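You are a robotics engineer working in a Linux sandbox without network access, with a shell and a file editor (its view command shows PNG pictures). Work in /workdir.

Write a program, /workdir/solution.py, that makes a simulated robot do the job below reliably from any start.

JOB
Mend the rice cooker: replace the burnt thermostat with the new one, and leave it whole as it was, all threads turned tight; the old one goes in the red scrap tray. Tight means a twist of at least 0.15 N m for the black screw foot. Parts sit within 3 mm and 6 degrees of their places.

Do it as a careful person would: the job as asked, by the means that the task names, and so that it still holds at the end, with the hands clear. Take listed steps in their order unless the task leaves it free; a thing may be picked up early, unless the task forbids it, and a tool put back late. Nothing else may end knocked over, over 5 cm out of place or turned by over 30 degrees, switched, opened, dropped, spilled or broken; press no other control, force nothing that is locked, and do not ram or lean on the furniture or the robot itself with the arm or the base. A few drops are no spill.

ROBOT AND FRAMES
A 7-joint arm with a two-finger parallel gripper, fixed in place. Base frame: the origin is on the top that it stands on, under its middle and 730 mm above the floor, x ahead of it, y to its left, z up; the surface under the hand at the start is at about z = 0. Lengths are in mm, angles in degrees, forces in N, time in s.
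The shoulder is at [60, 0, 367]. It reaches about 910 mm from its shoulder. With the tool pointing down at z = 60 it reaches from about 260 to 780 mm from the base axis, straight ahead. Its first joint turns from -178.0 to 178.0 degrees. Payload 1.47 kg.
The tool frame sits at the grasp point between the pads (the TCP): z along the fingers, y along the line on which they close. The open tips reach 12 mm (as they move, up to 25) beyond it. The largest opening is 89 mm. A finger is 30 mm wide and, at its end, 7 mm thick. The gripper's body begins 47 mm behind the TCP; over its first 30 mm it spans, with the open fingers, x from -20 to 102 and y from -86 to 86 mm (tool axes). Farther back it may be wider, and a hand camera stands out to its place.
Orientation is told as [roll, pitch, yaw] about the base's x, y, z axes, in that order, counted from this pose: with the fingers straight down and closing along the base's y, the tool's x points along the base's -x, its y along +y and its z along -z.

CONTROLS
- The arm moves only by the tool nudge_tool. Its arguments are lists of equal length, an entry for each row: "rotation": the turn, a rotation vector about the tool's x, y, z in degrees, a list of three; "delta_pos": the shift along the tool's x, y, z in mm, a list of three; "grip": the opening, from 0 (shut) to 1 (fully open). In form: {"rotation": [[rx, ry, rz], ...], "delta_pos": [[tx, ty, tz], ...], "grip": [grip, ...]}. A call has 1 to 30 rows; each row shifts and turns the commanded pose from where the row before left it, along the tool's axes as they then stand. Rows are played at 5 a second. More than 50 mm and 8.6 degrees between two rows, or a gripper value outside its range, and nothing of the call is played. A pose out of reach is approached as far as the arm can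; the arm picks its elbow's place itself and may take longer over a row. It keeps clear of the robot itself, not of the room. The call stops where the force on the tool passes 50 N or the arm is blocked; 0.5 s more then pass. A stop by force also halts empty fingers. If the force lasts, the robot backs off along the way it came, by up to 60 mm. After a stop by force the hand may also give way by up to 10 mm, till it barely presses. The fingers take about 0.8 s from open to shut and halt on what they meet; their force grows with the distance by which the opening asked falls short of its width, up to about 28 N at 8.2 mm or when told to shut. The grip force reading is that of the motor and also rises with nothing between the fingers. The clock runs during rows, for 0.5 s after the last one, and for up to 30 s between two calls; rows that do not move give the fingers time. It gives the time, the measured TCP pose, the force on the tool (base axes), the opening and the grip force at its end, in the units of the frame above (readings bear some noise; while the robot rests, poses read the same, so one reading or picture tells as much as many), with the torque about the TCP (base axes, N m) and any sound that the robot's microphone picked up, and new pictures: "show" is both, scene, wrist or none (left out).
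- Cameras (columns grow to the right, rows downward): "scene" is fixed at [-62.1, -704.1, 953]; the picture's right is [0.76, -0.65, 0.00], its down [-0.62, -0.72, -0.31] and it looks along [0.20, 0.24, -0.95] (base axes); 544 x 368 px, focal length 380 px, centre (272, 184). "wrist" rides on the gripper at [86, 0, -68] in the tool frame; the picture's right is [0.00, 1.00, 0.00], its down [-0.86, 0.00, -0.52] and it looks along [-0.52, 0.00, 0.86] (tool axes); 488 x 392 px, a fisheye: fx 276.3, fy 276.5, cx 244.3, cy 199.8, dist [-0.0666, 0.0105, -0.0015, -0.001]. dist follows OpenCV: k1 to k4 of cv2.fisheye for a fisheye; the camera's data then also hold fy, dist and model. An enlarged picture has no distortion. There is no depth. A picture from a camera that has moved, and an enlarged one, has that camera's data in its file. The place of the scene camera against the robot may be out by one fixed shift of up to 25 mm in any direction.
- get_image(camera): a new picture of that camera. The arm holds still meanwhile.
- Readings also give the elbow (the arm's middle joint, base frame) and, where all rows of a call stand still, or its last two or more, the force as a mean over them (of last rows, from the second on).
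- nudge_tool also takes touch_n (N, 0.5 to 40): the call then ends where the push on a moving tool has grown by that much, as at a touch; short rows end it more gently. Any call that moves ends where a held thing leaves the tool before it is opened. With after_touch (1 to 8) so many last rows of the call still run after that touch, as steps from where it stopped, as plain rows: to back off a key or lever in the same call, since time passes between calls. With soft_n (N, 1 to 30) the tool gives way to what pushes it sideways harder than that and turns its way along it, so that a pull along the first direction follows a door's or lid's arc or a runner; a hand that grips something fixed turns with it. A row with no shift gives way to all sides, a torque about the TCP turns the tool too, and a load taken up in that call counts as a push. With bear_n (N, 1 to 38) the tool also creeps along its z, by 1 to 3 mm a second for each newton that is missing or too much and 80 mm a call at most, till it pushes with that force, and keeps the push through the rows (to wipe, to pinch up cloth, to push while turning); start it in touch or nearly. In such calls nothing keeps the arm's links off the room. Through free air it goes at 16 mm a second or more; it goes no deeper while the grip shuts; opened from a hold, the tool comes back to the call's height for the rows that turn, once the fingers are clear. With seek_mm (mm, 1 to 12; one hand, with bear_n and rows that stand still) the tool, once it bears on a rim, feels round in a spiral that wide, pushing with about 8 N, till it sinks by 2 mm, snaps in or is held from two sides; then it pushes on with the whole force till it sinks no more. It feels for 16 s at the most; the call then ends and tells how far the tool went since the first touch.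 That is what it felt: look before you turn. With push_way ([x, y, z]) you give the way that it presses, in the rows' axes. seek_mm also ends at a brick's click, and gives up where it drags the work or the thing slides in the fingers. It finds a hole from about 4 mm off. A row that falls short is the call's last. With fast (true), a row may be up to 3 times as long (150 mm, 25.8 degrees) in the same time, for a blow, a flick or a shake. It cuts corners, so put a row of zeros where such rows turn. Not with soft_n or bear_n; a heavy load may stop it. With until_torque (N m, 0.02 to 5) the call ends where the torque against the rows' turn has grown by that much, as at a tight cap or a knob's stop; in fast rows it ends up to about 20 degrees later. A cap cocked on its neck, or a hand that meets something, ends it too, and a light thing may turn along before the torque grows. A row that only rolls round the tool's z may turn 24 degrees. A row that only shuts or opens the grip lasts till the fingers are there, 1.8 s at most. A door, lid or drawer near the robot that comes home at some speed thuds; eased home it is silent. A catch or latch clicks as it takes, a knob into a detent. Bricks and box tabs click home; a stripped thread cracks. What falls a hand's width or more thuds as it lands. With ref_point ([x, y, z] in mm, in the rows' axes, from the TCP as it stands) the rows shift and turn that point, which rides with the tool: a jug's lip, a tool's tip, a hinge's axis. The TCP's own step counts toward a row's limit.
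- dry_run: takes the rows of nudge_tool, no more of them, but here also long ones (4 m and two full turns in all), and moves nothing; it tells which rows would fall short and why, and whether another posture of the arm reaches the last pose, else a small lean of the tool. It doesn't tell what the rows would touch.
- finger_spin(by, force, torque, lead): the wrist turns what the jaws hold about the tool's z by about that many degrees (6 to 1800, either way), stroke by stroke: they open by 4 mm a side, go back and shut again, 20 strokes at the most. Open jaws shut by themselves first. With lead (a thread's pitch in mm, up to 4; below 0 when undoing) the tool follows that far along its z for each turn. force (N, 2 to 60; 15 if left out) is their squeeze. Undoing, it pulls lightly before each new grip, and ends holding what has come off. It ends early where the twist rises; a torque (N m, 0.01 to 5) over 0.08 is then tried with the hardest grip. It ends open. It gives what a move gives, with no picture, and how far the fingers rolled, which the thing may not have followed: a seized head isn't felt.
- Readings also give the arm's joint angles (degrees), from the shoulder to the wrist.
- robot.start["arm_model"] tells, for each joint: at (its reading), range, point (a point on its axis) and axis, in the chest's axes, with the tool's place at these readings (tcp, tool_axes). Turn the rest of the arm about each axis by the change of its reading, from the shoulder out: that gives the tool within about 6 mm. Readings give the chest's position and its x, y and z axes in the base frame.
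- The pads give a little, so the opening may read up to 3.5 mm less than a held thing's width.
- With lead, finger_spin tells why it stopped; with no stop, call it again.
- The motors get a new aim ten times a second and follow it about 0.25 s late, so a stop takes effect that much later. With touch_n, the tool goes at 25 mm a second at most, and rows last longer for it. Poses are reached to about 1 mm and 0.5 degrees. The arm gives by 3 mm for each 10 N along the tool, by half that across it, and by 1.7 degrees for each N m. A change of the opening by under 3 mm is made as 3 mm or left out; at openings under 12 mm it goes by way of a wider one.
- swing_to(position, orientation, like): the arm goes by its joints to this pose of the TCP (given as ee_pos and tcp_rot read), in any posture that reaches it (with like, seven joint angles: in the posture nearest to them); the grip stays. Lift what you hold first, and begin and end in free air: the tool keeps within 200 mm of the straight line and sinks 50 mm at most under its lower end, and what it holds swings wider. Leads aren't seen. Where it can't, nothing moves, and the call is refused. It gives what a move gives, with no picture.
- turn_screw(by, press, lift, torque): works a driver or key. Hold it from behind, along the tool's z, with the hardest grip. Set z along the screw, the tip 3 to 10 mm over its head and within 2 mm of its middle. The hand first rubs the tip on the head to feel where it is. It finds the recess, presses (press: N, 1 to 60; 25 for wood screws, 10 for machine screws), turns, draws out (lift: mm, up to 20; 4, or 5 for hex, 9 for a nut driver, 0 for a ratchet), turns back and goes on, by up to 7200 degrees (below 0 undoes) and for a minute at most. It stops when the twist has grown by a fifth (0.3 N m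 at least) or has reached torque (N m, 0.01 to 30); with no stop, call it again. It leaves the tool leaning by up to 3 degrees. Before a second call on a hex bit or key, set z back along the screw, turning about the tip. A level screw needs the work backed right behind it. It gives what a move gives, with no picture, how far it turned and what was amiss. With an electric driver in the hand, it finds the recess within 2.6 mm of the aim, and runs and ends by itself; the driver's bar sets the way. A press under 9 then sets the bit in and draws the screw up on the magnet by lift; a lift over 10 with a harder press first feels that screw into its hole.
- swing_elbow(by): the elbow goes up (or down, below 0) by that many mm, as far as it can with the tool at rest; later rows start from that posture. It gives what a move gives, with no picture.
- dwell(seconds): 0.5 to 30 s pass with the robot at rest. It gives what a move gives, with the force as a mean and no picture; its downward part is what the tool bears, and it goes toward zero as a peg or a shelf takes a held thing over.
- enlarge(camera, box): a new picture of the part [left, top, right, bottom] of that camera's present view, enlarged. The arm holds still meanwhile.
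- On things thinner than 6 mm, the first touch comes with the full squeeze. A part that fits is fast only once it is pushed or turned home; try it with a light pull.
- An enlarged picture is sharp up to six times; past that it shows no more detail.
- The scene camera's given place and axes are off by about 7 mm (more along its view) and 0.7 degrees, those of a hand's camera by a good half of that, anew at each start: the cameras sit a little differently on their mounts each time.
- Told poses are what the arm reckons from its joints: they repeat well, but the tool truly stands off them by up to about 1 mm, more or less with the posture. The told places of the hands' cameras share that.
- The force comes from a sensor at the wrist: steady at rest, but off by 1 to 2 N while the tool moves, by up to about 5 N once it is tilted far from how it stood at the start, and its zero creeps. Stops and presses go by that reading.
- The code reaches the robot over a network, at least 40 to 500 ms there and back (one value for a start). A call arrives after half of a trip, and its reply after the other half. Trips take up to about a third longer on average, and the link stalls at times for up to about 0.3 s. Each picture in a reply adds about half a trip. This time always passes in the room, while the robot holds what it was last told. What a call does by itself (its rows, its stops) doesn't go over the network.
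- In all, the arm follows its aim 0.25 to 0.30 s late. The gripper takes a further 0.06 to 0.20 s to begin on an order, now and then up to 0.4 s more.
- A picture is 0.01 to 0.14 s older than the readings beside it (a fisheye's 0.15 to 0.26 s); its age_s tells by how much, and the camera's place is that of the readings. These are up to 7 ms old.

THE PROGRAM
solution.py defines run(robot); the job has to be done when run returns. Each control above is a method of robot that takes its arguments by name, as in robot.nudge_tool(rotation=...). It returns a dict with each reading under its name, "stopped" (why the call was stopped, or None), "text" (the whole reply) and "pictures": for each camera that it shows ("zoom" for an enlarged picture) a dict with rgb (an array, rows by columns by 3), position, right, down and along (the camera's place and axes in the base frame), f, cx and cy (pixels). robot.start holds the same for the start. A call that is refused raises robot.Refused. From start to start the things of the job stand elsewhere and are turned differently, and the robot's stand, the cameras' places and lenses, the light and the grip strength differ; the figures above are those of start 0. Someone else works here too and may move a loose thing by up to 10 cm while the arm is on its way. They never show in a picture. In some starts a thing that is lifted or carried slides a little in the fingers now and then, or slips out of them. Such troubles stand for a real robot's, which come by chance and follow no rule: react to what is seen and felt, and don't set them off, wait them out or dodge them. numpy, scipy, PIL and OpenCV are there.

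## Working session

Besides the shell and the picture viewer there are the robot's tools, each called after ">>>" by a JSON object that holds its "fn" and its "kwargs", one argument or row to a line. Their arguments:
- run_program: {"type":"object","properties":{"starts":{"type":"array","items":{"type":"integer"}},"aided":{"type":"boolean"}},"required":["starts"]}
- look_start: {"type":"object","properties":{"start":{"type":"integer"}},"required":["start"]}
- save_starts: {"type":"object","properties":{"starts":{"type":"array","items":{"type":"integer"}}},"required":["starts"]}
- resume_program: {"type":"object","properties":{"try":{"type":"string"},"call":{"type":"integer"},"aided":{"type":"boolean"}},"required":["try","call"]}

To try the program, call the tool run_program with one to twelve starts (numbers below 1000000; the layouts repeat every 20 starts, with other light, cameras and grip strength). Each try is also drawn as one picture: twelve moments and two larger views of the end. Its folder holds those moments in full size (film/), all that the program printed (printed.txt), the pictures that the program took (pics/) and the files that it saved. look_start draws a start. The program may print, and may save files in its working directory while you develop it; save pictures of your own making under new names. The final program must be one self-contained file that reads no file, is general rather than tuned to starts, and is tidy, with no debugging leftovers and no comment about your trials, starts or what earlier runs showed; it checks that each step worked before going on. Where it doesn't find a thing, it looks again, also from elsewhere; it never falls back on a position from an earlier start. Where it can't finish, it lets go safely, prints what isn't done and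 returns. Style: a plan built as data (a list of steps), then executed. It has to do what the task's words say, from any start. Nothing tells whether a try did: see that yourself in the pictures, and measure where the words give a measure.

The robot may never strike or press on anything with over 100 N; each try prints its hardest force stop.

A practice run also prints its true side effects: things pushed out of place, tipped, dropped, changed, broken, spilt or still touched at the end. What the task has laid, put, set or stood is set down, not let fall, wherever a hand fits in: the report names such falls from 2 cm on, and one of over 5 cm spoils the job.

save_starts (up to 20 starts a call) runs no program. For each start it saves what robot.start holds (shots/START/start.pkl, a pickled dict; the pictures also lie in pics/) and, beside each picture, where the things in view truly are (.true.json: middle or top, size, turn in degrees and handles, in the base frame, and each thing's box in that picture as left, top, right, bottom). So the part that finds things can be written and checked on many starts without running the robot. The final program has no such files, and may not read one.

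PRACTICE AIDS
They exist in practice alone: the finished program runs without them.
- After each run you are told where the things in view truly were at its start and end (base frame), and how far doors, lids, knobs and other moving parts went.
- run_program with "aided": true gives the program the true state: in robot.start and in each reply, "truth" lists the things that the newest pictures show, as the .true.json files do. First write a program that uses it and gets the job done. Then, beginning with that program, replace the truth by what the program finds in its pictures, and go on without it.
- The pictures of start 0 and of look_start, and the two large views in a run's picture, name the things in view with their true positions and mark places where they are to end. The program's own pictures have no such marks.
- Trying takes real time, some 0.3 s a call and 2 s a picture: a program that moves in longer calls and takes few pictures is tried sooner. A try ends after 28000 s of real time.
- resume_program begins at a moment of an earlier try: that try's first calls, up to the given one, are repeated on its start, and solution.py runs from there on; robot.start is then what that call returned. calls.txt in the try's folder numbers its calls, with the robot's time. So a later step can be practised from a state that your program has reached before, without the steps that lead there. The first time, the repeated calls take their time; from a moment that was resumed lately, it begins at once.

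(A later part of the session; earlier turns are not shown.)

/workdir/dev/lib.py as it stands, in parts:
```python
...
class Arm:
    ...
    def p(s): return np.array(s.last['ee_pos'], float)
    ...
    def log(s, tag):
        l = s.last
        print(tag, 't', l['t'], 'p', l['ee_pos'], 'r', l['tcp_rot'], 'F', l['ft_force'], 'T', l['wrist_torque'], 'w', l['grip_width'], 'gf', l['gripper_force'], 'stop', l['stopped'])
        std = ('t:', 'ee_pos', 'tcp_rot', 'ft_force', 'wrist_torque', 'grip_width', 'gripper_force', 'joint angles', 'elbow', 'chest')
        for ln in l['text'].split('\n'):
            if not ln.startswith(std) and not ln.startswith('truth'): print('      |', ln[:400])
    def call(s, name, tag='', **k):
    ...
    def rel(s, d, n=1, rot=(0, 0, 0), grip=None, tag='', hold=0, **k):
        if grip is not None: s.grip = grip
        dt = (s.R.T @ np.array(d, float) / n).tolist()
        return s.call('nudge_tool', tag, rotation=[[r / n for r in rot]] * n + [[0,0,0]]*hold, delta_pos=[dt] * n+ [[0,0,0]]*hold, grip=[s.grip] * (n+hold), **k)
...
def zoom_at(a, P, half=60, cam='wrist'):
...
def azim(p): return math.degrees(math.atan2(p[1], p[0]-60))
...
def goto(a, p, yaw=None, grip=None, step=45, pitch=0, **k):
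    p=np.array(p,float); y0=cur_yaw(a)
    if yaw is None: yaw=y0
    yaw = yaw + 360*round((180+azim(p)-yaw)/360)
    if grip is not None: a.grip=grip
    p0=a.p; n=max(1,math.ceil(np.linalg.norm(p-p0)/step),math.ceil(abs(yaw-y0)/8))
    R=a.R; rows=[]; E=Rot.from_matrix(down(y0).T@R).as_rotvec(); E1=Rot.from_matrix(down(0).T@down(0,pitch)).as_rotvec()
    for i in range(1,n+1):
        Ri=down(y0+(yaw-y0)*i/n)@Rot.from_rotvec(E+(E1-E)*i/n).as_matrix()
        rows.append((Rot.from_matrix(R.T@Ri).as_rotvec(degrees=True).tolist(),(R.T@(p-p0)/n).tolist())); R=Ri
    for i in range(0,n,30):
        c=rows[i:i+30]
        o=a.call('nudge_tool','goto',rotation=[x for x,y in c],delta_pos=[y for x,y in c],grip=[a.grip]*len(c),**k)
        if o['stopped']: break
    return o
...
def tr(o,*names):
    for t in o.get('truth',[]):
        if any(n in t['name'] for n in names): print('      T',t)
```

```bash
cd /workdir; ls runs; d=$(ls -d runs/* | tail -1); grep -v -e "joints allow" -e "mean force" $d/printed.txt | cut -c1-250 | awk 'NR<25 || /goto|T \{|pull|refused/' | tail -90; ls $d/pics/*.png
```

```text
002_start0
003_start0
004_start0
005_start0
006_start0
nudge_tool  t 118.2 p [150.0, -540.0, 31.1] r [-0.1, 0.2, 0.4] F [-0.1, 0.1, 0.6] T [0.0, -0.01, 0.01] w 27.6 gf 25.0 stop stopped in row 8: the force on the tool changed by as much as was asked; the commanded pose now lies on the row's line, as far 
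      | stopped in row 8: the force on the tool changed by as much as was asked; the commanded pose now lies on the row's line, as far along as the tool got
nudge_tool  t 119.2 p [150.0, -540.0, 31.1] r [-0.1, 0.2, 0.4] F [0.0, 0.0, 0.3] T [-0.01, -0.02, 0.01] w 44.8 gf 0.0 stop None
nudge_tool goto t 121.5 p [149.8, -540.1, 199.0] r [0.0, -0.2, 0.4] F [0.2, 0.4, 0.1] T [-0.06, 0.01, 0.0] w 44.8 gf 0.0 stop None
nudge_tool goto t 122.8 p [187.0, -432.3, 200.0] r [0.1, 0.2, -0.1] F [0.2, 0.0, -0.6] T [0.0, 0.01, 0.0] w 39.5 gf 0.0 stop None
nudge_tool goto t 125.0 p [187.5, -432.4, 141.7] r [0.2, 0.1, -0.1] F [-0.3, 0.1, 0.3] T [-0.02, -0.05, 0.0] w 39.5 gf 0.0 stop None
nudge_tool goto t 125.9 p [186.9, -431.8, 140.4] r [-0.1, -0.3, 0.0] F [-0.1, 0.3, 0.1] T [-0.04, -0.02, 0.01] w 39.5 gf 0.0 stop None
refused row 1 steps farther than a row can; nothing moved
nudge_tool spin t 127.3 p [186.8, -431.9, 140.2] r [0.1, -0.4, -59.9] F [0.0, 0.0, -0.2] T [-0.01, -0.02, 0.01] w 39.5 gf 0.0 stop None
nudge_tool  t 128.6 p [187.1, -431.6, 140.2] r [0.1, -0.4, -59.8] F [1.1, 0.3, -0.1] T [-0.14, 0.14, -0.09] w 27.2 gf 23.9 stop None
nudge_tool spin t 132.1 p [187.7, -431.4, 141.2] r [0.4, -0.2, -89.7] F [2.8, 0.3, 0.0] T [-0.08, 0.05, 0.02] w 27.2 gf 23.8 stop None
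nudge_tool  t 133.1 p [186.6, -431.5, 140.9] r [0.4, -0.2, -89.6] F [0.0, 0.4, 0.0] T [-0.06, -0.02, 0.01] w 40.1 gf 0.0 stop None
refused row 1 steps farther than a row can; nothing moved
nudge_tool spin t 136.7 p [186.4, -431.8, 140.9] r [-0.2, -0.2, -41.6] F [0.1, -0.1, 0.1] T [0.01, 0.01, 0.0] w 40.1 gf 0.0 stop None
nudge_tool  t 137.9 p [186.8, -431.7, 141.1] r [-0.2, -0.2, -41.5] F [0.5, 0.2, 0.2] T [0.01, -0.01, 0.0] w 27.2 gf 22.8 stop None
nudge_tool spin t 141.4 p [187.2, -431.2, 142.2] r [0.2, -0.2, -71.5] F [1.3, 2.4, 0.4] T [-0.08, -0.01, 0.02] w 27.2 gf 23.4 stop None
nudge_tool  t 142.7 p [186.7, -431.5, 142.4] r [0.2, -0.2, -71.5] F [0.2, 0.0, 0.0] T [-0.01, 0.03, 0.01] w 40.5 gf 0.1 stop None
refused row 1 steps farther than a row can; nothing moved
refused row 1 steps farther than a row can; nothing moved
refused row 1 steps farther than a row can; nothing moved
refused row 1 steps farther than a row can; nothing moved
refused row 1 steps farther than a row can; nothing moved
nudge_tool pull t 190.7 p [187.0, -431.7, 151.0] r [0.1, -0.3, -72.8] F [0.1, 0.3, -0.2] T [-0.05, 0.01, 0.0] w 27.9 gf 25.2 stop None
nudge_tool goto t 198.5 p [186.7, -431.6, 191.1] r [0.0, 0.0, 47.4] F [-0.1, 0.4, -0.2] T [-0.07, -0.02, 0.01] w 27.9 gf 25.1 stop None
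nudge_tool goto t 202.3 p [187.1, -431.5, 199.1] r [0.0, 0.2, -72.4] F [-0.3, 0.2, -0.2] T [-0.03, -0.05, 0.02] w 27.9 gf 24.7 stop None
      T {'name': 'black screw foot', 'centre': [149.0, -540.0, 10.0], 'size': [28.0, 28.0, 19.0], 'yaw': 54.0, 'tilt': 0, 'foot_top_z': [0.0, 19.0]}
      T {'name': 'black screw foot', 'centre': [187.0, -432.0, 179.0], 'size': [28.0, 28.0, 19.0], 'yaw': 61.0, 'tilt': 0, 'foot_top_z': [169.0, 188.0]}
      T {'name': 'black screw foot', 'centre': [187.0, -328.0, 121.0], 'size': [28.0, 28.0, 19.0], 'yaw': -90.0, 'tilt': 0, 'foot_top_z': [112.0, 131.0]}
nudge_tool goto t 205.3 p [148.9, -599.7, 200.1] r [0.1, -0.1, -0.5] F [-0.1, 0.3, -0.4] T [-0.05, -0.01, 0.01] w 27.9 gf 24.9 stop None
nudge_tool goto t 207.0 p [150.0, -599.7, 39.4] r [0.1, -0.1, 0.0] F [-0.1, 0.1, -0.2] T [-0.03, -0.01, 0.01] w 27.9 gf 25.2 stop None
nudge_tool goto t 212.9 p [150.2, -599.2, 199.9] r [-0.3, 0.2, -0.1] F [-0.3, 0.3, 0.2] T [-0.05, -0.05, 0.0] w 44.1 gf 0.1 stop None
nudge_tool goto t 215.2 p [187.8, -327.4, 200.1] r [0.0, -0.1, 0.0] F [0.1, 0.0, 0.2] T [0.0, 0.01, 0.01] w 40.1 gf 0.1 stop None
nudge_tool goto t 216.7 p [186.7, -329.3, 139.5] r [0.2, -0.1, 0.0] F [-0.3, 0.0, -0.1] T [-0.01, -0.04, 0.01] w 40.1 gf 0.0 stop None
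nudge_tool goto t 217.5 p [186.8, -327.6, 140.9] r [-0.2, 0.3, 0.0] F [0.2, 0.0, 0.2] T [0.01, 0.03, 0.01] w 40.1 gf 0.0 stop None
refused row 1 steps farther than a row can; nothing moved
refused row 1 steps farther than a row can; nothing moved
refused row 1 steps farther than a row can; nothing moved
refused row 1 steps farther than a row can; nothing moved
refused row 1 steps farther than a row can; nothing moved
refused row 1 steps farther than a row can; nothing moved
refused row 1 steps farther than a row can; nothing moved
nudge_tool pull t 285.2 p [187.1, -327.2, 152.7] r [-0.1, -0.1, -81.9] F [0.0, 0.1, -0.3] T [-0.02, 0.01, 0.01] w 27.6 gf 25.2 stop None
nudge_tool goto t 287.1 p [186.4, -328.4, 199.9] r [-0.1, -0.1, -81.9] F [-0.1, 0.1, -0.8] T [-0.02, -0.02, 0.02] w 27.6 gf 25.4 stop None
      T {'name': 'black screw foot', 'centre': [149.0, -540.0, 10.0], 'size': [28.0, 28.0, 19.0], 'yaw': 54.0, 'tilt': 0, 'foot_top_z': [0.0, 19.0]}
      T {'name': 'black screw foot', 'centre': [151.0, -600.0, 10.0], 'size': [28.0, 28.0, 19.0], 'yaw': 134.0, 'tilt': 0, 'foot_top_z': [0.0, 19.0]}
      T {'name': 'black screw foot', 'centre': [186.0, -329.0, 179.0], 'size': [28.0, 28.0, 19.0], 'yaw': 61.0, 'tilt': 0, 'foot_top_z': [169.0, 188.0]}
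nudge_tool goto t 294.0 p [104.6, -535.0, 199.3] r [0.1, -0.1, 39.7] F [0.0, 0.1, -0.5] T [-0.03, 0.01, 0.01] w 27.6 gf 25.3 stop None
nudge_tool goto t 295.7 p [91.2, -569.9, 199.3] r [0.1, -0.1, -0.1] F [0.4, 0.3, -0.3] T [-0.04, 0.05, 0.02] w 27.6 gf 25.1 stop None
nudge_tool goto t 297.3 p [88.9, -569.7, 40.4] r [0.0, 0.0, 0.0] F [0.0, 0.0, -0.5] T [-0.01, -0.01, 0.02] w 27.6 gf 25.6 stop None
nudge_tool goto t 302.3 p [90.2, -568.6, 199.5] r [0.0, 0.0, 0.0] F [0.2, 0.1, -0.1] T [-0.03, 0.03, 0.01] w 44.8 gf 0.1 stop None
nudge_tool goto t 304.2 p [216.8, -380.6, 219.4] r [-0.2, 0.1, 29.9] F [-0.6, 0.0, -0.1] T [0.0, -0.05, 0.01] w 62.9 gf 0.1 stop None
      T {'name': 'cream base shell', 'centre': [217.0, -380.0, 107.0], 'size': [174.0, 174.0, 37.0], 'yaw': -90.0, 'tilt': 0, 'foot_top_z': [89.0, 126.0]}
      T {'name': 'black screw foot', 'centre': [149.0, -540.0, 10.0], 'size': [28.0, 28.0, 19.0], 'yaw': 54.0, 'tilt': 0, 'foot_top_z': [0.0, 19.0]}
      T {'name': 'black screw foot', 'centre': [151.0, -600.0, 10.0], 'size': [28.0, 28.0, 19.0], 'yaw': 134.0, 'tilt': 0, 'foot_top_z': [0.0, 19.0]}
      T {'name': 'black screw foot', 'centre': [90.0, -570.0, 10.0], 'size': [28.0, 28.0, 19.0], 'yaw': 143.0, 'tilt': 0, 'foot_top_z': [0.0, 19.0]}
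nudge_tool goto t 306.2 p [216.9, -379.6, 137.7] r [0.1, 0.0, 30.0] F [0.4, 0.1, 0.0] T [-0.02, 0.06, 0.01] w 62.9 gf 0.0 stop None
nudge_tool goto t 311.4 p [216.5, -379.7, 230.3] r [0.3, -0.2, 30.1] F [-0.1, -0.2, -1.1] T [0.02, -0.01, 0.01] w 39.1 gf 27.6 stop None
      T {'name': 'new thermostat', 'centre': [179.0, -780.0, 14.0], 'size': [40.0, 40.0, 27.0], 'yaw': -49.0, 'tilt': 0, 'foot_top_z': [0.0, 27.0]}
      T {'name': 'cream base shell', 'centre': [216.0, -379.0, 200.0], 'size': [174.0, 174.0, 37.0], 'yaw': -90.0, 'tilt': 0, 'foot_top_z': [180.0, 219.0]}
      T {'name': 'metal bridge', 'centre': [217.0, -380.0, 103.0], 'size': [92.0, 18.0, 9.0], 'yaw': -90.0, 'tilt': 0, 'foot_top_z': [99.0, 108.0]}
      T {'name': 'black screw foot', 'centre': [149.0, -540.0, 10.0], 'size': [28.0, 28.0, 19.0], 'yaw': 54.0, 'tilt': 0, 'foot_top_z': [0.0, 19.0]}
      T {'name': 'black screw foot', 'centre': [151.0, -600.0, 10.0], 'size': [28.0, 28.0, 19.0], 'yaw': 134.0, 'tilt': 0, 'foot_top_z': [0.0, 19.0]}
      T {'name': 'black screw foot', 'centre': [90.0, -570.0, 10.0], 'size': [28.0, 28.0, 19.0], 'yaw': 143.0, 'tilt': 0, 'foot_top_z': [0.0, 19.0]}
nudge_tool goto t 313.5 p [0.2, -399.6, 230.0] r [-0.5, 0.1, -10.1] F [0.1, -0.1, -1.2] T [0.01, 0.0, 0.01] w 39.1 gf 28.3 stop None
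nudge_tool goto t 315.0 p [0.7, -400.4, 65.0] r [-0.1, -0.1, -10.1] F [0.1, -0.2, -0.7] T [0.02, 0.02, 0.01] w 39.1 gf 27.9 stop None
nudge_tool goto t 320.3 p [0.5, -400.6, 219.7] r [-0.2, 0.1, -10.0] F [0.0, 0.4, -0.4] T [-0.07, -0.01, 0.0] w 62.3 gf 0.0 stop None
nudge_tool goto t 322.1 p [217.7, -379.1, 220.9] r [0.5, 0.0, -0.1] F [0.0, 0.0, -0.2] T [-0.03, 0.0, 0.01] w 88.7 gf 0.0 stop None
      T {'name': 'new thermostat', 'centre': [179.0, -780.0, 14.0], 'size': [40.0, 40.0, 27.0], 'yaw': -49.0, 'tilt': 0, 'foot_top_z': [0.0, 27.0]}
      T {'name': 'coil spring', 'centre': [217.0, -380.0, 92.0], 'size': [25.0, 25.0, 12.0], 'yaw': -90.0, 'tilt': 0, 'foot_top_z': [86.0, 98.0]}
      T {'name': 'cream base shell', 'centre': [0.0, -399.0, 19.0], 'size': [174.0, 174.0, 37.0], 'yaw': -130.0, 'tilt': 0, 'foot_top_z': [0.0, 37.0]}
      T {'name': 'metal bridge', 'centre': [217.0, -380.0, 103.0], 'size': [92.0, 18.0, 9.0], 'yaw': -90.0, 'tilt': 0, 'foot_top_z': [99.0, 108.0]}
      T {'name': 'black screw foot', 'centre': [149.0, -540.0, 10.0], 'size': [28.0, 28.0, 19.0], 'yaw': 54.0, 'tilt': 0, 'foot_top_z': [0.0, 19.0]}
      T {'name': 'black screw foot', 'centre': [151.0, -600.0, 10.0], 'size': [28.0, 28.0, 19.0], 'yaw': 134.0, 'tilt': 0, 'foot_top_z': [0.0, 19.0]}
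      T {'name': 'black screw foot', 'centre': [90.0, -570.0, 10.0], 'size': [28.0, 28.0, 19.0], 'yaw': 143.0, 'tilt': 0, 'foot_top_z': [0.0, 19.0]}
      T {'name': 'burnt thermostat', 'centre': [217.0, -380.0, 78.0], 'size': [40.0, 40.0, 27.0], 'yaw': -90.0, 'tilt': 0, 'foot_top_z': [64.0, 91.0]}
nudge_tool goto t 323.4 p [266.5, -381.0, 170.2] r [-0.1, -0.1, 0.3] F [0.3, -0.2, 0.1] T [0.02, 0.03, 0.01] w 88.7 gf 0.1 stop None
      T {'name': 'new thermostat', 'centre': [179.0, -780.0, 14.0], 'size': [40.0, 40.0, 27.0], 'yaw': -49.0, 'tilt': 0, 'foot_top_z': [0.0, 27.0]}
      T {'name': 'coil spring', 'centre': [217.0, -380.0, 92.0], 'size': [25.0, 25.0, 12.0], 'yaw': -90.0, 'tilt': 0, 'foot_top_z': [86.0, 98.0]}
      T {'name': 'metal bridge', 'centre': [217.0, -380.0, 103.0], 'size': [92.0, 18.0, 9.0], 'yaw': -90.0, 'tilt': 0, 'foot_top_z': [99.0, 108.0]}
      T {'name': 'burnt thermostat', 'centre': [217.0, -380.0, 78.0], 'size': [40.0, 40.0, 27.0], 'yaw': -90.0, 'tilt': 0, 'foot_top_z': [64.0, 91.0]}
nudge_tool goto t 326.7 p [217.5, -380.2, 170.6] r [-0.1, 0.0, 89.8] F [0.0, 0.4, 0.0] T [-0.08, 0.01, 0.0] w 88.7 gf 0.0 stop None
      T {'name': 'new thermostat', 'centre': [179.0, -780.0, 14.0], 'size': [40.0, 40.0, 27.0], 'yaw': -49.0, 'tilt': 0, 'foot_top_z': [0.0, 27.0]}
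      T {'name': 'coil spring', 'centre': [217.0, -380.0, 92.0], 'size': [25.0, 25.0, 12.0], 'yaw': -90.0, 'tilt': 0, 'foot_top_z': [86.0, 98.0]}
      T {'name': 'metal bridge', 'centre': [217.0, -380.0, 103.0], 'size': [92.0, 18.0, 9.0], 'yaw': -90.0, 'tilt': 0, 'foot_top_z': [99.0, 108.0]}
      T {'name': 'burnt thermostat', 'centre': [217.0, -380.0, 78.0], 'size': [40.0, 40.0, 27.0], 'yaw': -90.0, 'tilt': 0, 'foot_top_z': [64.0, 91.0]}
nudge_tool goto t 330.0 p [176.2, -379.7, 149.9] r [0.1, -14.9, -0.4] F [-0.3, 0.1, -0.3] T [-0.02, -0.05, 0.01] w 88.7 gf 0.0 stop None
      T {'name': 'new thermostat', 'centre': [179.0, -780.0, 14.0], 'size': [40.0, 40.0, 27.0], 'yaw': -49.0, 'tilt': 0, 'foot_top_z': [0.0, 27.0]}
      T {'name': 'coil spring', 'centre': [217.0, -380.0, 92.0], 'size': [25.0, 25.0, 12.0], 'yaw': -90.0, 'tilt': 0, 'foot_top_z': [86.0, 98.0]}
      T {'name': 'metal bridge', 'centre': [217.0, -380.0, 103.0], 'size': [92.0, 18.0, 9.0], 'yaw': -90.0, 'tilt': 0, 'foot_top_z': [99.0, 108.0]}
      T {'name': 'burnt thermostat', 'centre': [217.0, -380.0, 78.0], 'size': [40.0, 40.0, 27.0], 'yaw': -90.0, 'tilt': 0, 'foot_top_z': [64.0, 91.0]}
runs/006_start0/pics/085_zoom.png
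runs/006_start0/pics/144_zoom.png
runs/006_start0/pics/196_zoom.png
runs/006_start0/pics/205_zoom.png
runs/006_start0/pics/210_wrist.png
runs/006_start0/pics/218_zoom.png
runs/006_start0/pics/220_zoom.png
runs/006_start0/pics/222_zoom.png
runs/006_start0/pics/224_zoom.png
```

```bash
cd /workdir; cat > dev/mont.py <<'EOF'
import sys
from PIL import Image, ImageDraw
cols=int(sys.argv[1]); fs=sys.argv[2:]
ims=[Image.open(f).convert('RGB') for f in fs]
w=max(i.size[0] for i in ims); h=max(i.size[1] for i in ims)
M=Image.new('RGB',(w*cols,h*((len(ims)+cols-1)//cols)))
d=ImageDraw.Draw(M)
for i,im in enumerate(ims):
    M.paste(im,((i%cols)*w,(i//cols)*h)); d.text(((i%cols)*w+3,(i//cols)*h+3),fs[i].split('/')[-1],fill=(255,255,0))
M.save('/tmp/m.png')
EOF
cd runs/006_start0/pics; python3 /workdir/dev/mont.py 4 085_zoom.png 205_zoom.png 210_wrist.png 218_zoom.png 220_zoom.png 222_zoom.png 224_zoom.png
```

```text
(no output)
```

View /tmp/m.png

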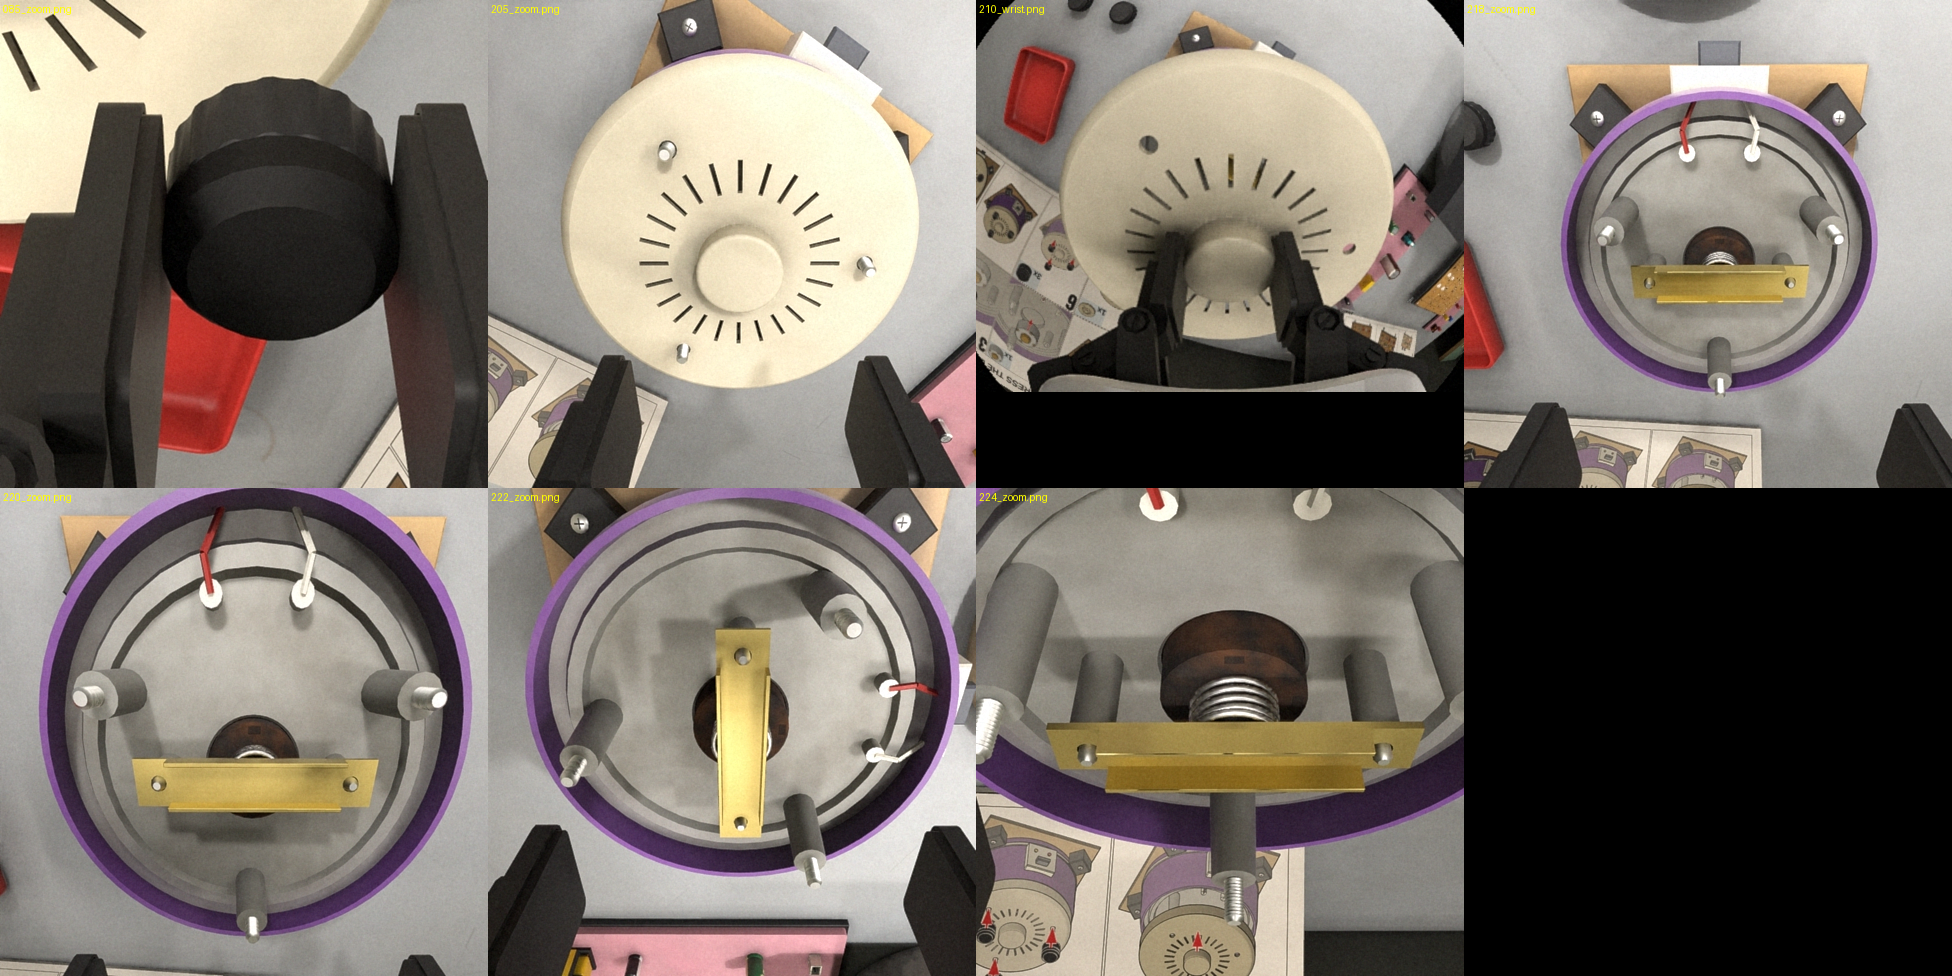

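```bash
cd /workdir; python3 - <<'EOF'
s=open('dev/lib.py').read()
s=s.replace("if not ln.startswith(std) and not ln.startswith('truth')","if not ln.startswith(std+('truth','joints allow','mean force','stopped'))")
s=s.replace("'stop', l['stopped'])","'stop', (l['stopped'] or '')[:70])")
s=s.replace("print('      T',t)","print('      T',t['name'],t.get('centre'),t.get('yaw'),t.get('tilt'),t.get('foot_top_z'))")
open('dev/lib.py','w').write(s)
EOF
cat > dev/e1.py <<'EOF'
def run(robot):
    a = Arm(robot); a.grip=1
    C=np.array([217,-380.])
    def fine(p,yaw=None):
        goto(a,p,yaw,step=20); goto(a,p,yaw)
    def park(pk,z,g,yaw=None):
        goto(a,[*a.p[:2],190])
        tr(zoom_at(a,a.p+[0,0,-20],100),'bridge','spring','therm')
        goto(a,[*pk,190],yaw)
        goto(a,[*pk,z+8])
        a.rel([0,0,-15],n=10,touch_n=3)
        a.rel([0,0,0],grip=g)
        goto(a,[*pk,90])
        tr(zoom_at(a,[*pk,5],70),'bridge','spring','therm')
        goto(a,[*pk,190])
    goto(a,[*C,170],90,grip=32/88.7)
    fine([*C,124.8])
    a.rel([0,0,0],grip=0.0)
    for k in range(6): a.rel([0,0,2],n=2,tag='pull')
    a.rel([0,0,10],n=4)
    park((40,-640),25,0.4,0+90)
    goto(a,[*C,170],90,grip=38/88.7)
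    tr(zoom_at(a,[*C,90],70),'bridge','spring','therm')
    fine([*C,112.5])
    a.rel([0,0,0],grip=0.2)
    a.rel([0,0,10],n=5)
    park((-30,-560),26,0.45)
    goto(a,[*C,170],90,grip=52/88.7)
    tr(zoom_at(a,[*C,90],70),'bridge','spring','therm')
    fine([*C,105])
    a.rel([0,0,-10],n=8,touch_n=3,tag='floor')
    a.rel([0,0,2])
    a.rel([0,0,0],grip=0.3)
    for k in range(4): a.rel([0,0,3],n=2,tag='pull')
    park((276,-610),38,0.58)
    goto(a,[*C,170],90,grip=52/88.7)
    tr(zoom_at(a,[*C,70],110),'bridge','spring','therm')
    N=np.array([179,-780.]); az=azim(N); e=np.array([math.cos(math.radians(az)),math.sin(math.radians(az)),0])
    goto(a,[150,-620,200],az+180,grip=0.7)
    z=e*math.sin(math.radians(27))-np.array([0,0,math.cos(math.radians(27))])
    G=np.array([*N,9])-24*z
    goto(a,G-70*z,pitch=27)
    tr(zoom_at(a,[*N,20],60),'therm')
    goto(a,G,pitch=27,step=15); goto(a,G,pitch=27)
    a.rel([0,0,0],grip=0.3)
    goto(a,G+[0,0,30]-30*e,pitch=27)
    tr(zoom_at(a,a.p+20*z,90),'therm')
    goto(a,G+[0,0,10]-110*e,pitch=27)
    a.rel([0,0,-15],n=10,touch_n=3)
    a.rel([0,0,0],grip=0.7)
    goto(a,a.p+[0,0,80],pitch=0)
    tr(zoom_at(a,[*N-110*e[:2],20],90),'therm')
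EOF
cat dev/lib.py dev/e1.py > solution.py; tail -3 runs/006_start0/calls.txt
```

```text
170 326.8 s enlarge
171 330.0 s nudge_tool
172 330.1 s enlarge
```

>>> {"fn": "resume_program", "kwargs": {
  "try": "006_start0",
  "call": 170,
  "aided": true
}}

```text
start 0: the program crashed; ended at 410 s after 69 calls; force stops 0; side effects: none; picture: runs/007_start0/film.png
truly, at the start (base frame, mm): new thermostat middle [179.0, -780.0, 14.0], turned -49.0 degrees; cream base shell middle [217.0, -380.0, 107.0], turned -90.0 degrees; black screw foot middle [277.0, -380.0, 121.0], turned -90.0 degrees; black screw foot middle [187.0, -432.0, 121.0], turned -90.0 degrees; black screw foot middle [187.0, -328.0, 121.0], turned -90.0 degrees; scrap tray top [276.0, -610.0, 4.0], turned 1.0 degrees
truly, at the end (base frame, mm): new thermostat middle [171.0, -758.0, 14.0], turned -51.0 degrees; coil spring middle [-31.0, -560.0, 6.0], turned -90.0 degrees; cream base shell middle [1.0, -399.0, 19.0], turned -130.0 degrees; metal bridge middle [39.0, -641.0, 5.0], turned -90.0 degrees; black screw foot middle [149.0, -540.0, 10.0], turned 54.0 degrees; black screw foot middle [151.0, -601.0, 10.0], turned 134.0 degrees; black screw foot middle [90.0, -570.0, 10.0], turned 144.0 degrees; burnt thermostat middle [275.0, -611.0, 18.0], turned -90.0 degrees; red scrap tray middle [276.0, -610.0, 13.0], turned 1.0 degrees; rice cooker leaflet middle [501.0, -554.0, 133.0], turned -95.0 degrees
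 -0.1] T [-0.01, -0.02, 0.0] w 51.1 gf 0.0 stop 
nudge_tool goto t 396.4 p [216.8, -379.9, 169.2] r [0.1, 0.3, 90.1] F [0.3, 0.2, -0.3] T [-0.05, 0.03, 0.0] w 51.1 gf 0.1 stop 
      T new thermostat [179.0, -780.0, 14.0] -49.0 0 [0.0, 27.0]
      T metal bridge [39.0, -641.0, 5.0] -90.0 0 [0.0, 9.0]
nudge_tool goto t 398.6 p [150.3, -621.1, 199.2] r [0.1, -0.4, 98.8] F [0.2, 0.0, 0.2] T [-0.01, 0.02, 0.01] w 62.3 gf 0.0 stop 
nudge_tool goto t 400.3 p [172.4, -738.1, 93.3] r [-0.1, 27.2, 98.8] F [-0.2, 0.0, -0.4] T [-0.04, -0.04, 0.03] w 62.3 gf 0.1 stop 
      T new thermostat [179.0, -780.0, 14.0] -49.0 0 [0.0, 27.0]
nudge_tool goto t 402.1 p [177.4, -769.8, 31.0] r [0.0, 27.0, 98.8] F [0.0, 0.0, -0.1] T [-0.03, -0.02, 0.0] w 62.3 gf 0.1 stop 
nudge_tool goto t 403.0 p [177.8, -769.4, 30.7] r [-0.1, 27.1, 98.8] F [-0.1, 0.1, 0.0] T [-0.02, -0.01, 0.01] w 62.3 gf 0.1 stop 
nudge_tool  t 404.3 p [177.8, -769.0, 31.0] r [-0.1, 27.1, 98.7] F [0.3, 0.0, 0.5] T [-0.03, -0.05, 0.01] w 40.1 gf 28.1 stop 
nudge_tool goto t 405.2 p [172.2, -738.3, 57.5] r [0.0, 26.9, 98.8] F [-0.5, 0.1, -1.8] T [-0.09, -0.08, 0.04] w 40.1 gf 0.4 stop 
      T new thermostat [175.0, -750.0, 25.0] -51.0 1 [12.0, 39.0]
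nudge_tool goto t 406.2 p [171.7, -729.4, 58.1] r [-0.1, 27.2, 98.8] F [-0.1, -0.1, 0.2] T [0.01, -0.03, 0.01] w 26.4 gf 0.1 stop stopped in row 1: the held thing left the tool; the commanded pose is 
nudge_tool  t 408.9 p [171.7, -729.0, 43.2] r [0.0, 27.1, 98.8] F [-0.1, 0.0, -0.3] T [-0.03, -0.02, 0.01] w 26.4 gf 0.1 stop 
nudge_tool  t 410.1 p [171.6, -729.1, 43.3] r [0.0, 27.1, 98.8] F [-0.1, 0.0, -0.4] T [-0.04, -0.02, 0.01] w 62.3 gf 0.1 stop 
Traceback (most recent call last):
  File "solution.py", line 132, in run
    goto(a,a.p+[0,0,80],pitch=0)
    ~~~~^^^^^^^^^^^^^^^^^^^^^^^^
  File "solution.py", line 73, in goto
    o=a.call('nudge_tool','goto',rotation=[x for x,y in c],delta_pos=[y for x,y in c],grip=[a.grip]*len(c),**k)
  File "solution.py", line 20, in call
    out = getattr(s.r, name)(**k)
Refused: row 1 steps farther than a row can; nothing moved
```

```bash
cd /workdir; d=$(ls -d runs/* | tail -1); grep -v "goto.*stop $" $d/printed.txt | cut -c1-200; cd $d/pics; python3 /workdir/dev/mont.py 4 $(ls *zoom.png | tail -12)
```

```text
nudge_tool  t 331.6 p [217.5, -379.1, 124.6] r [-0.2, 0.1, 89.9] F [2.0, 1.5, 0.2] T [0.01, -0.01, 0.02] w 18.1 gf 27.8 stop 
nudge_tool pull t 332.7 p [217.5, -379.1, 124.6] r [-0.2, 0.1, 89.9] F [2.7, -0.4, -5.4] T [-0.03, -0.05, 0.02] w 18.1 gf 28.5 stop 
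nudge_tool pull t 333.7 p [217.5, -379.1, 124.6] r [-0.1, 0.1, 89.9] F [3.7, -3.1, -11.7] T [-0.06, -0.07, 0.01] w 18.1 gf 27.5 stop 
nudge_tool pull t 334.8 p [216.6, -380.0, 131.0] r [-0.2, 0.2, 89.8] F [0.0, 0.1, -0.4] T [-0.02, 0.0, 0.01] w 18.1 gf 27.9 stop 
      | heard: pop
nudge_tool pull t 335.9 p [216.7, -379.9, 132.7] r [-0.1, 0.1, 89.9] F [0.0, 0.2, -0.6] T [-0.03, 0.0, 0.0] w 18.1 gf 28.7 stop 
nudge_tool pull t 337.0 p [216.7, -379.6, 134.8] r [-0.2, 0.1, 89.9] F [0.2, 0.2, -0.4] T [-0.03, 0.02, 0.0] w 18.1 gf 27.5 stop 
nudge_tool pull t 338.0 p [216.6, -379.9, 137.0] r [-0.2, 0.1, 89.9] F [0.0, -0.2, -0.5] T [0.02, 0.0, 0.0] w 18.1 gf 28.2 stop 
nudge_tool  t 339.5 p [216.9, -379.3, 146.9] r [-0.2, 0.1, 89.8] F [0.0, 0.0, -0.7] T [-0.01, 0.01, 0.0] w 18.1 gf 27.7 stop 
      T new thermostat [179.0, -780.0, 14.0] -49.0 0 [0.0, 27.0]
      T metal bridge [216.0, -380.0, 168.0] -90.0 0 [163.0, 172.0]
      T burnt thermostat [217.0, -380.0, 78.0] -90.0 0 [64.0, 91.0]
nudge_tool  t 346.6 p [39.1, -640.1, 26.2] r [0.2, 0.0, 90.1] F [0.1, -0.1, 0.2] T [-0.02, 0.02, 0.01] w 18.1 gf 28.1 stop stopped in row 7: the force on the tool changed by as much as was aske
nudge_tool  t 347.9 p [39.2, -640.1, 26.1] r [0.2, 0.0, 90.1] F [0.2, -0.1, 0.1] T [0.0, 0.03, 0.01] w 35.9 gf 0.0 stop 
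      T new thermostat [179.0, -780.0, 14.0] -49.0 0 [0.0, 27.0]
      T metal bridge [39.0, -641.0, 5.0] -90.0 0 [0.0, 9.0]
      T new thermostat [179.0, -780.0, 14.0] -49.0 0 [0.0, 27.0]
      T coil spring [217.0, -380.0, 92.0] -90.0 0 [86.0, 98.0]
      T metal bridge [39.0, -641.0, 5.0] -90.0 0 [0.0, 9.0]
      T burnt thermostat [217.0, -380.0, 78.0] -90.0 0 [64.0, 91.0]
nudge_tool  t 356.9 p [217.1, -380.0, 112.4] r [0.0, -0.1, 90.1] F [0.2, -0.2, 0.0] T [0.02, 0.04, 0.01] w 24.9 gf 21.6 stop 
nudge_tool  t 358.5 p [217.0, -379.4, 122.5] r [0.0, -0.1, 90.1] F [0.2, -0.2, -0.3] T [0.02, 0.03, 0.0] w 24.9 gf 21.9 stop 
      T new thermostat [179.0, -780.0, 14.0] -49.0 0 [0.0, 27.0]
      T coil spring [216.0, -380.0, 170.0] -90.0 0 [163.0, 176.0]
      T metal bridge [39.0, -641.0, 5.0] -90.0 0 [0.0, 9.0]
      T burnt thermostat [217.0, -380.0, 78.0] -90.0 0 [64.0, 91.0]
nudge_tool  t 365.6 p [-30.4, -560.5, 26.6] r [0.2, 0.1, 90.0] F [0.1, 0.0, 0.5] T [-0.05, 0.01, 0.0] w 24.9 gf 21.4 stop stopped in row 8: the force on the tool changed by as much as was aske
nudge_tool  t 366.9 p [-29.9, -560.1, 26.7] r [0.2, 0.1, 90.0] F [0.0, 0.3, 0.1] T [-0.04, 0.0, 0.0] w 40.1 gf 0.0 stop 
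      T new thermostat [179.0, -780.0, 14.0] -49.0 0 [0.0, 27.0]
      T coil spring [-31.0, -560.0, 6.0] -90.0 0 [0.0, 13.0]
      T metal bridge [39.0, -641.0, 5.0] -90.0 0 [0.0, 9.0]
      T new thermostat [179.0, -780.0, 14.0] -49.0 0 [0.0, 27.0]
      T metal bridge [39.0, -641.0, 5.0] -90.0 0 [0.0, 9.0]
      T burnt thermostat [217.0, -380.0, 78.0] -90.0 0 [64.0, 91.0]
nudge_tool floor t 376.6 p [217.0, -380.1, 96.0] r [0.1, 0.0, 89.6] F [-0.1, 0.3, -0.1] T [-0.07, -0.01, 0.0] w 52.1 gf 0.0 stop 
nudge_tool  t 377.4 p [216.9, -379.7, 97.9] r [0.1, 0.0, 89.6] F [-0.1, 0.0, -0.1] T [0.0, -0.03, 0.0] w 52.1 gf 0.1 stop 
nudge_tool  t 378.7 p [216.7, -379.6, 97.8] r [-0.3, 0.3, 89.6] F [0.1, 0.1, 0.0] T [-0.01, 0.02, 0.01] w 39.5 gf 28.0 stop 
nudge_tool pull t 379.8 p [216.9, -379.6, 100.9] r [-0.3, 0.3, 89.7] F [0.3, -0.1, -0.6] T [0.01, 0.03, 0.01] w 39.5 gf 28.1 stop 
nudge_tool pull t 380.8 p [216.9, -380.0, 104.0] r [-0.3, 0.3, 89.6] F [0.0, 0.1, -0.5] T [-0.02, 0.0, 0.01] w 39.5 gf 28.2 stop 
nudge_tool pull t 381.9 p [217.0, -380.1, 106.7] r [-0.3, 0.3, 89.7] F [0.1, -0.1, -0.7] T [0.01, 0.0, 0.0] w 39.5 gf 28.2 stop 
nudge_tool pull t 383.0 p [217.2, -379.8, 110.3] r [-0.3, 0.3, 89.6] F [-0.3, 0.0, -0.9] T [0.0, -0.06, 0.0] w 39.5 gf 28.4 stop 
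      T new thermostat [179.0, -780.0, 14.0] -49.0 0 [0.0, 27.0]
      T metal bridge [39.0, -641.0, 5.0] -90.0 0 [0.0, 9.0]
      T burnt thermostat [217.0, -380.0, 169.0] -90.0 0 [156.0, 183.0]
nudge_tool  t 390.8 p [276.1, -610.5, 42.5] r [0.1, 0.0, 89.6] F [0.1, -0.4, 0.5] T [-0.01, 0.02, 0.01] w 39.5 gf 27.4 stop stopped in row 5: the force on the tool changed by as much as was aske
nudge_tool  t 391.8 p [276.1, -610.5, 42.4] r [0.1, -0.1, 89.6] F [-0.1, -0.1, 0.0] T [0.0, -0.02, 0.0] w 51.1 gf 0.0 stop 
      T new thermostat [179.0, -780.0, 14.0] -49.0 0 [0.0, 27.0]
      T metal bridge [39.0, -641.0, 5.0] -90.0 0 [0.0, 9.0]
      T burnt thermostat [275.0, -611.0, 18.0] -90.0 0 [4.0, 31.0]
      T new thermostat [179.0, -780.0, 14.0] -49.0 0 [0.0, 27.0]
      T metal bridge [39.0, -641.0, 5.0] -90.0 0 [0.0, 9.0]
      T new thermostat [179.0, -780.0, 14.0] -49.0 0 [0.0, 27.0]
nudge_tool  t 404.3 p [177.8, -769.0, 31.0] r [-0.1, 27.1, 98.7] F [0.3, 0.0, 0.5] T [-0.03, -0.05, 0.01] w 40.1 gf 28.1 stop 
      T new thermostat [175.0, -750.0, 25.0] -51.0 1 [12.0, 39.0]
nudge_tool goto t 406.2 p [171.7, -729.4, 58.1] r [-0.1, 27.2, 98.8] F [-0.1, -0.1, 0.2] T [0.01, -0.03, 0.01] w 26.4 gf 0.1 stop stopped in row 1: the held thing left the tool; the commanded pose is 
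nudge_tool  t 408.9 p [171.7, -729.0, 43.2] r [0.0, 27.1, 98.8] F [-0.1, 0.0, -0.3] T [-0.03, -0.02, 0.01] w 26.4 gf 0.1 stop 
nudge_tool  t 410.1 p [171.6, -729.1, 43.3] r [0.0, 27.1, 98.8] F [-0.1, 0.0, -0.4] T [-0.04, -0.02, 0.01] w 62.3 gf 0.1 stop 
Traceback (most recent call last):
  File "solution.py", line 132, in run
    goto(a,a.p+[0,0,80],pitch=0)
    ~~~~^^^^^^^^^^^^^^^^^^^^^^^^
  File "solution.py", line 73, in goto
    o=a.call('nudge_tool','goto',rotation=[x for x,y in c],delta_pos=[y for x,y in c],grip=[a.grip]*len(c),**k)
  File "solution.py", line 20, in call
    out = getattr(s.r, name)(**k)
Refused: row 1 steps farther than a row can; nothing moved
```

View /tmp/m.png

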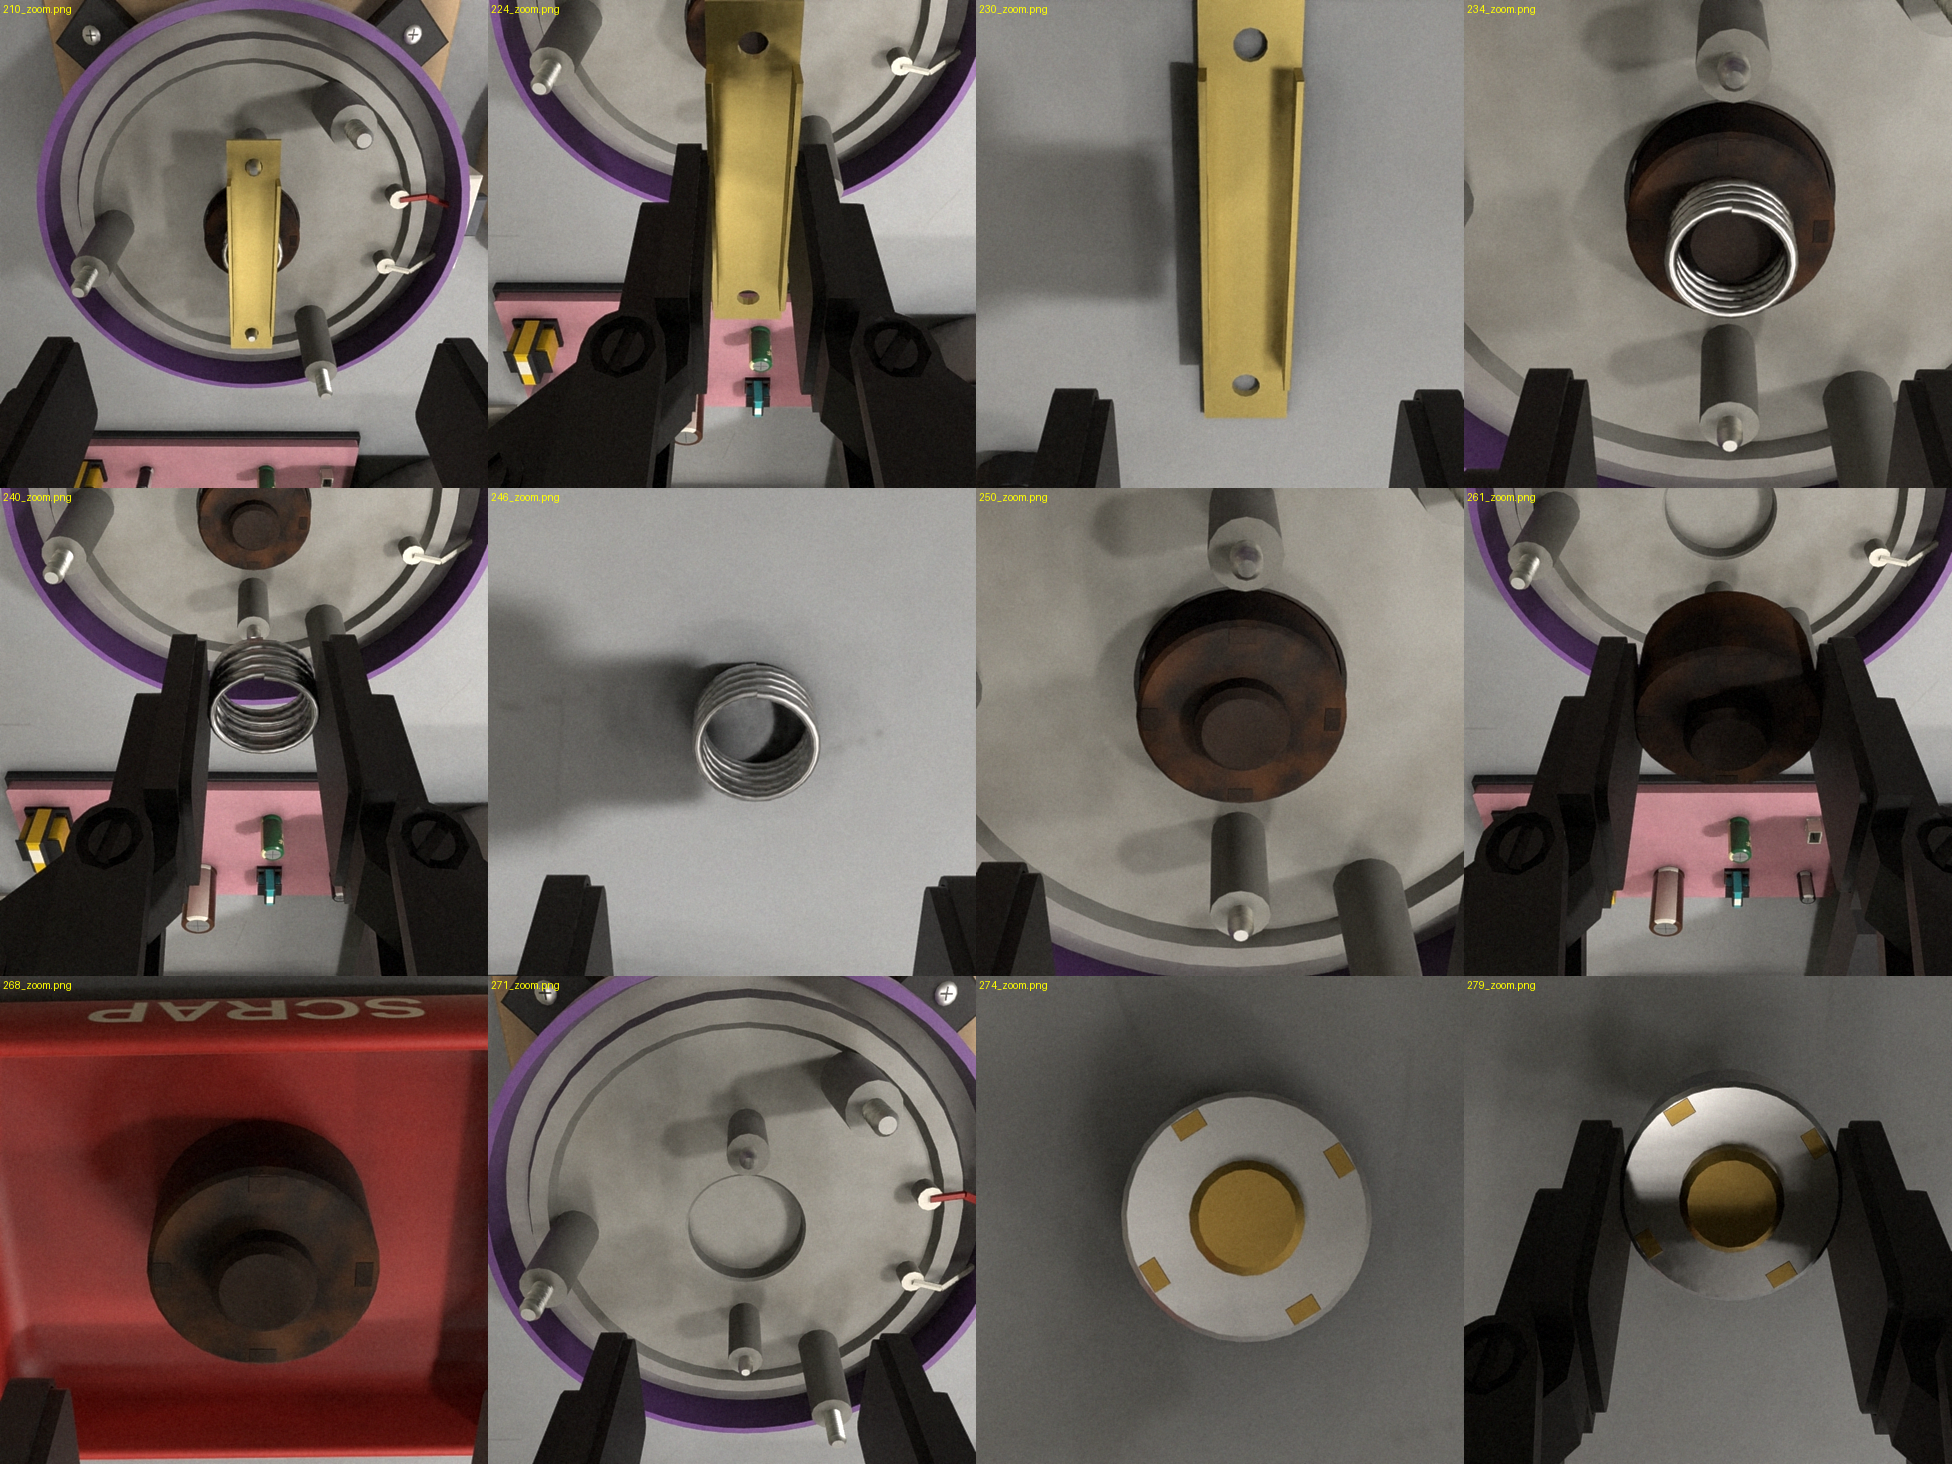

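```bash
cd /workdir; sed -i 's/math.ceil(abs(yaw-y0)\/8))/math.ceil((abs(yaw-y0)+abs(pitch-a.last["tcp_rot"][1]))\/8))/' dev/lib.py
cat > dev/e1.py <<'EOF'
def run(robot):
    a = Arm(robot); a.grip=0.7
    C=np.array([217,-380.])
    def fine(p,yaw=None):
        goto(a,p,yaw,step=20); goto(a,p,yaw)
    N=np.array([171,-758.]); az=azim(N); e=np.array([math.cos(math.radians(az)),math.sin(math.radians(az)),0])
    z=e*math.sin(math.radians(27))-np.array([0,0,math.cos(math.radians(27))])
    G=np.array([*N,9])-24*z
    goto(a,G-50*z,pitch=27)
    goto(a,G,pitch=27,step=15); goto(a,G,pitch=27)
    a.rel([0,0,0],grip=0.3)
    goto(a,G+[0,0,10]-80*e,pitch=27)
    a.rel([0,0,-15],n=10,touch_n=3)
    a.rel([0,0,0],grip=0.7)
    goto(a,a.p+[0,0,80]-20*e,pitch=0)
    o=zoom_at(a,[*N-80*e[:2],20],90); tr(o,'new')
    N=[t for t in o['truth'] if 'new' in t['name']][0]['centre'][:2]
    def take(xy,z,yaw,g,gs):
        goto(a,[*a.p[:2],190]); goto(a,[*xy,190],yaw,grip=g); goto(a,[*xy,z+30]); fine([*xy,z])
        a.rel([0,0,0],grip=gs); a.rel([0,0,20],n=3); goto(a,[*xy,190])
        tr(zoom_at(a,a.p+[0,0,-20],100),'bridge','spring','new','shell')
    take(N,34,90,0.62,0.3)
    goto(a,[*C,190],90); fine([*C,112]); 
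    a.rel([0,0,-20],n=14,touch_n=4); a.rel([0,0,-2],n=2)
    tr(zoom_at(a,a.p+[0,0,-20],100),'new')
    a.rel([0,0,0],grip=0.58)
    take((-31,-560),26.5,90,0.45,0.2)
    goto(a,[*C,190],90); fine([*C,125]); 
    a.rel([0,0,-20],n=14,touch_n=3)
    a.rel([0,0,0],grip=0.45)
    goto(a,[*C,170])
    tr(zoom_at(a,[*C,90],70),'spring','new')
    take((39,-641),26,90,0.4,0)
    goto(a,[*C,190],90); fine([*C,138]); 
    tr(zoom_at(a,[*C,105],110),'bridge')
    a.rel([0,0,-20],n=14,touch_n=3)
    for k in range(7):
        o=a.rel([0,0,-1.5],n=1,hold=1,tag='press')
        if o['ft_force'][2]>28: break
    tr(zoom_at(a,[*C,105],110),'bridge')
    a.rel([0,0,0],grip=0.36)
    goto(a,[*C,170])
    tr(zoom_at(a,[*C,90],110),'bridge','spring','new')
EOF
cat dev/lib.py dev/e1.py > solution.py; tail -1 runs/007_start0/calls.txt
```

```text
238 410.1 s nudge_tool
```

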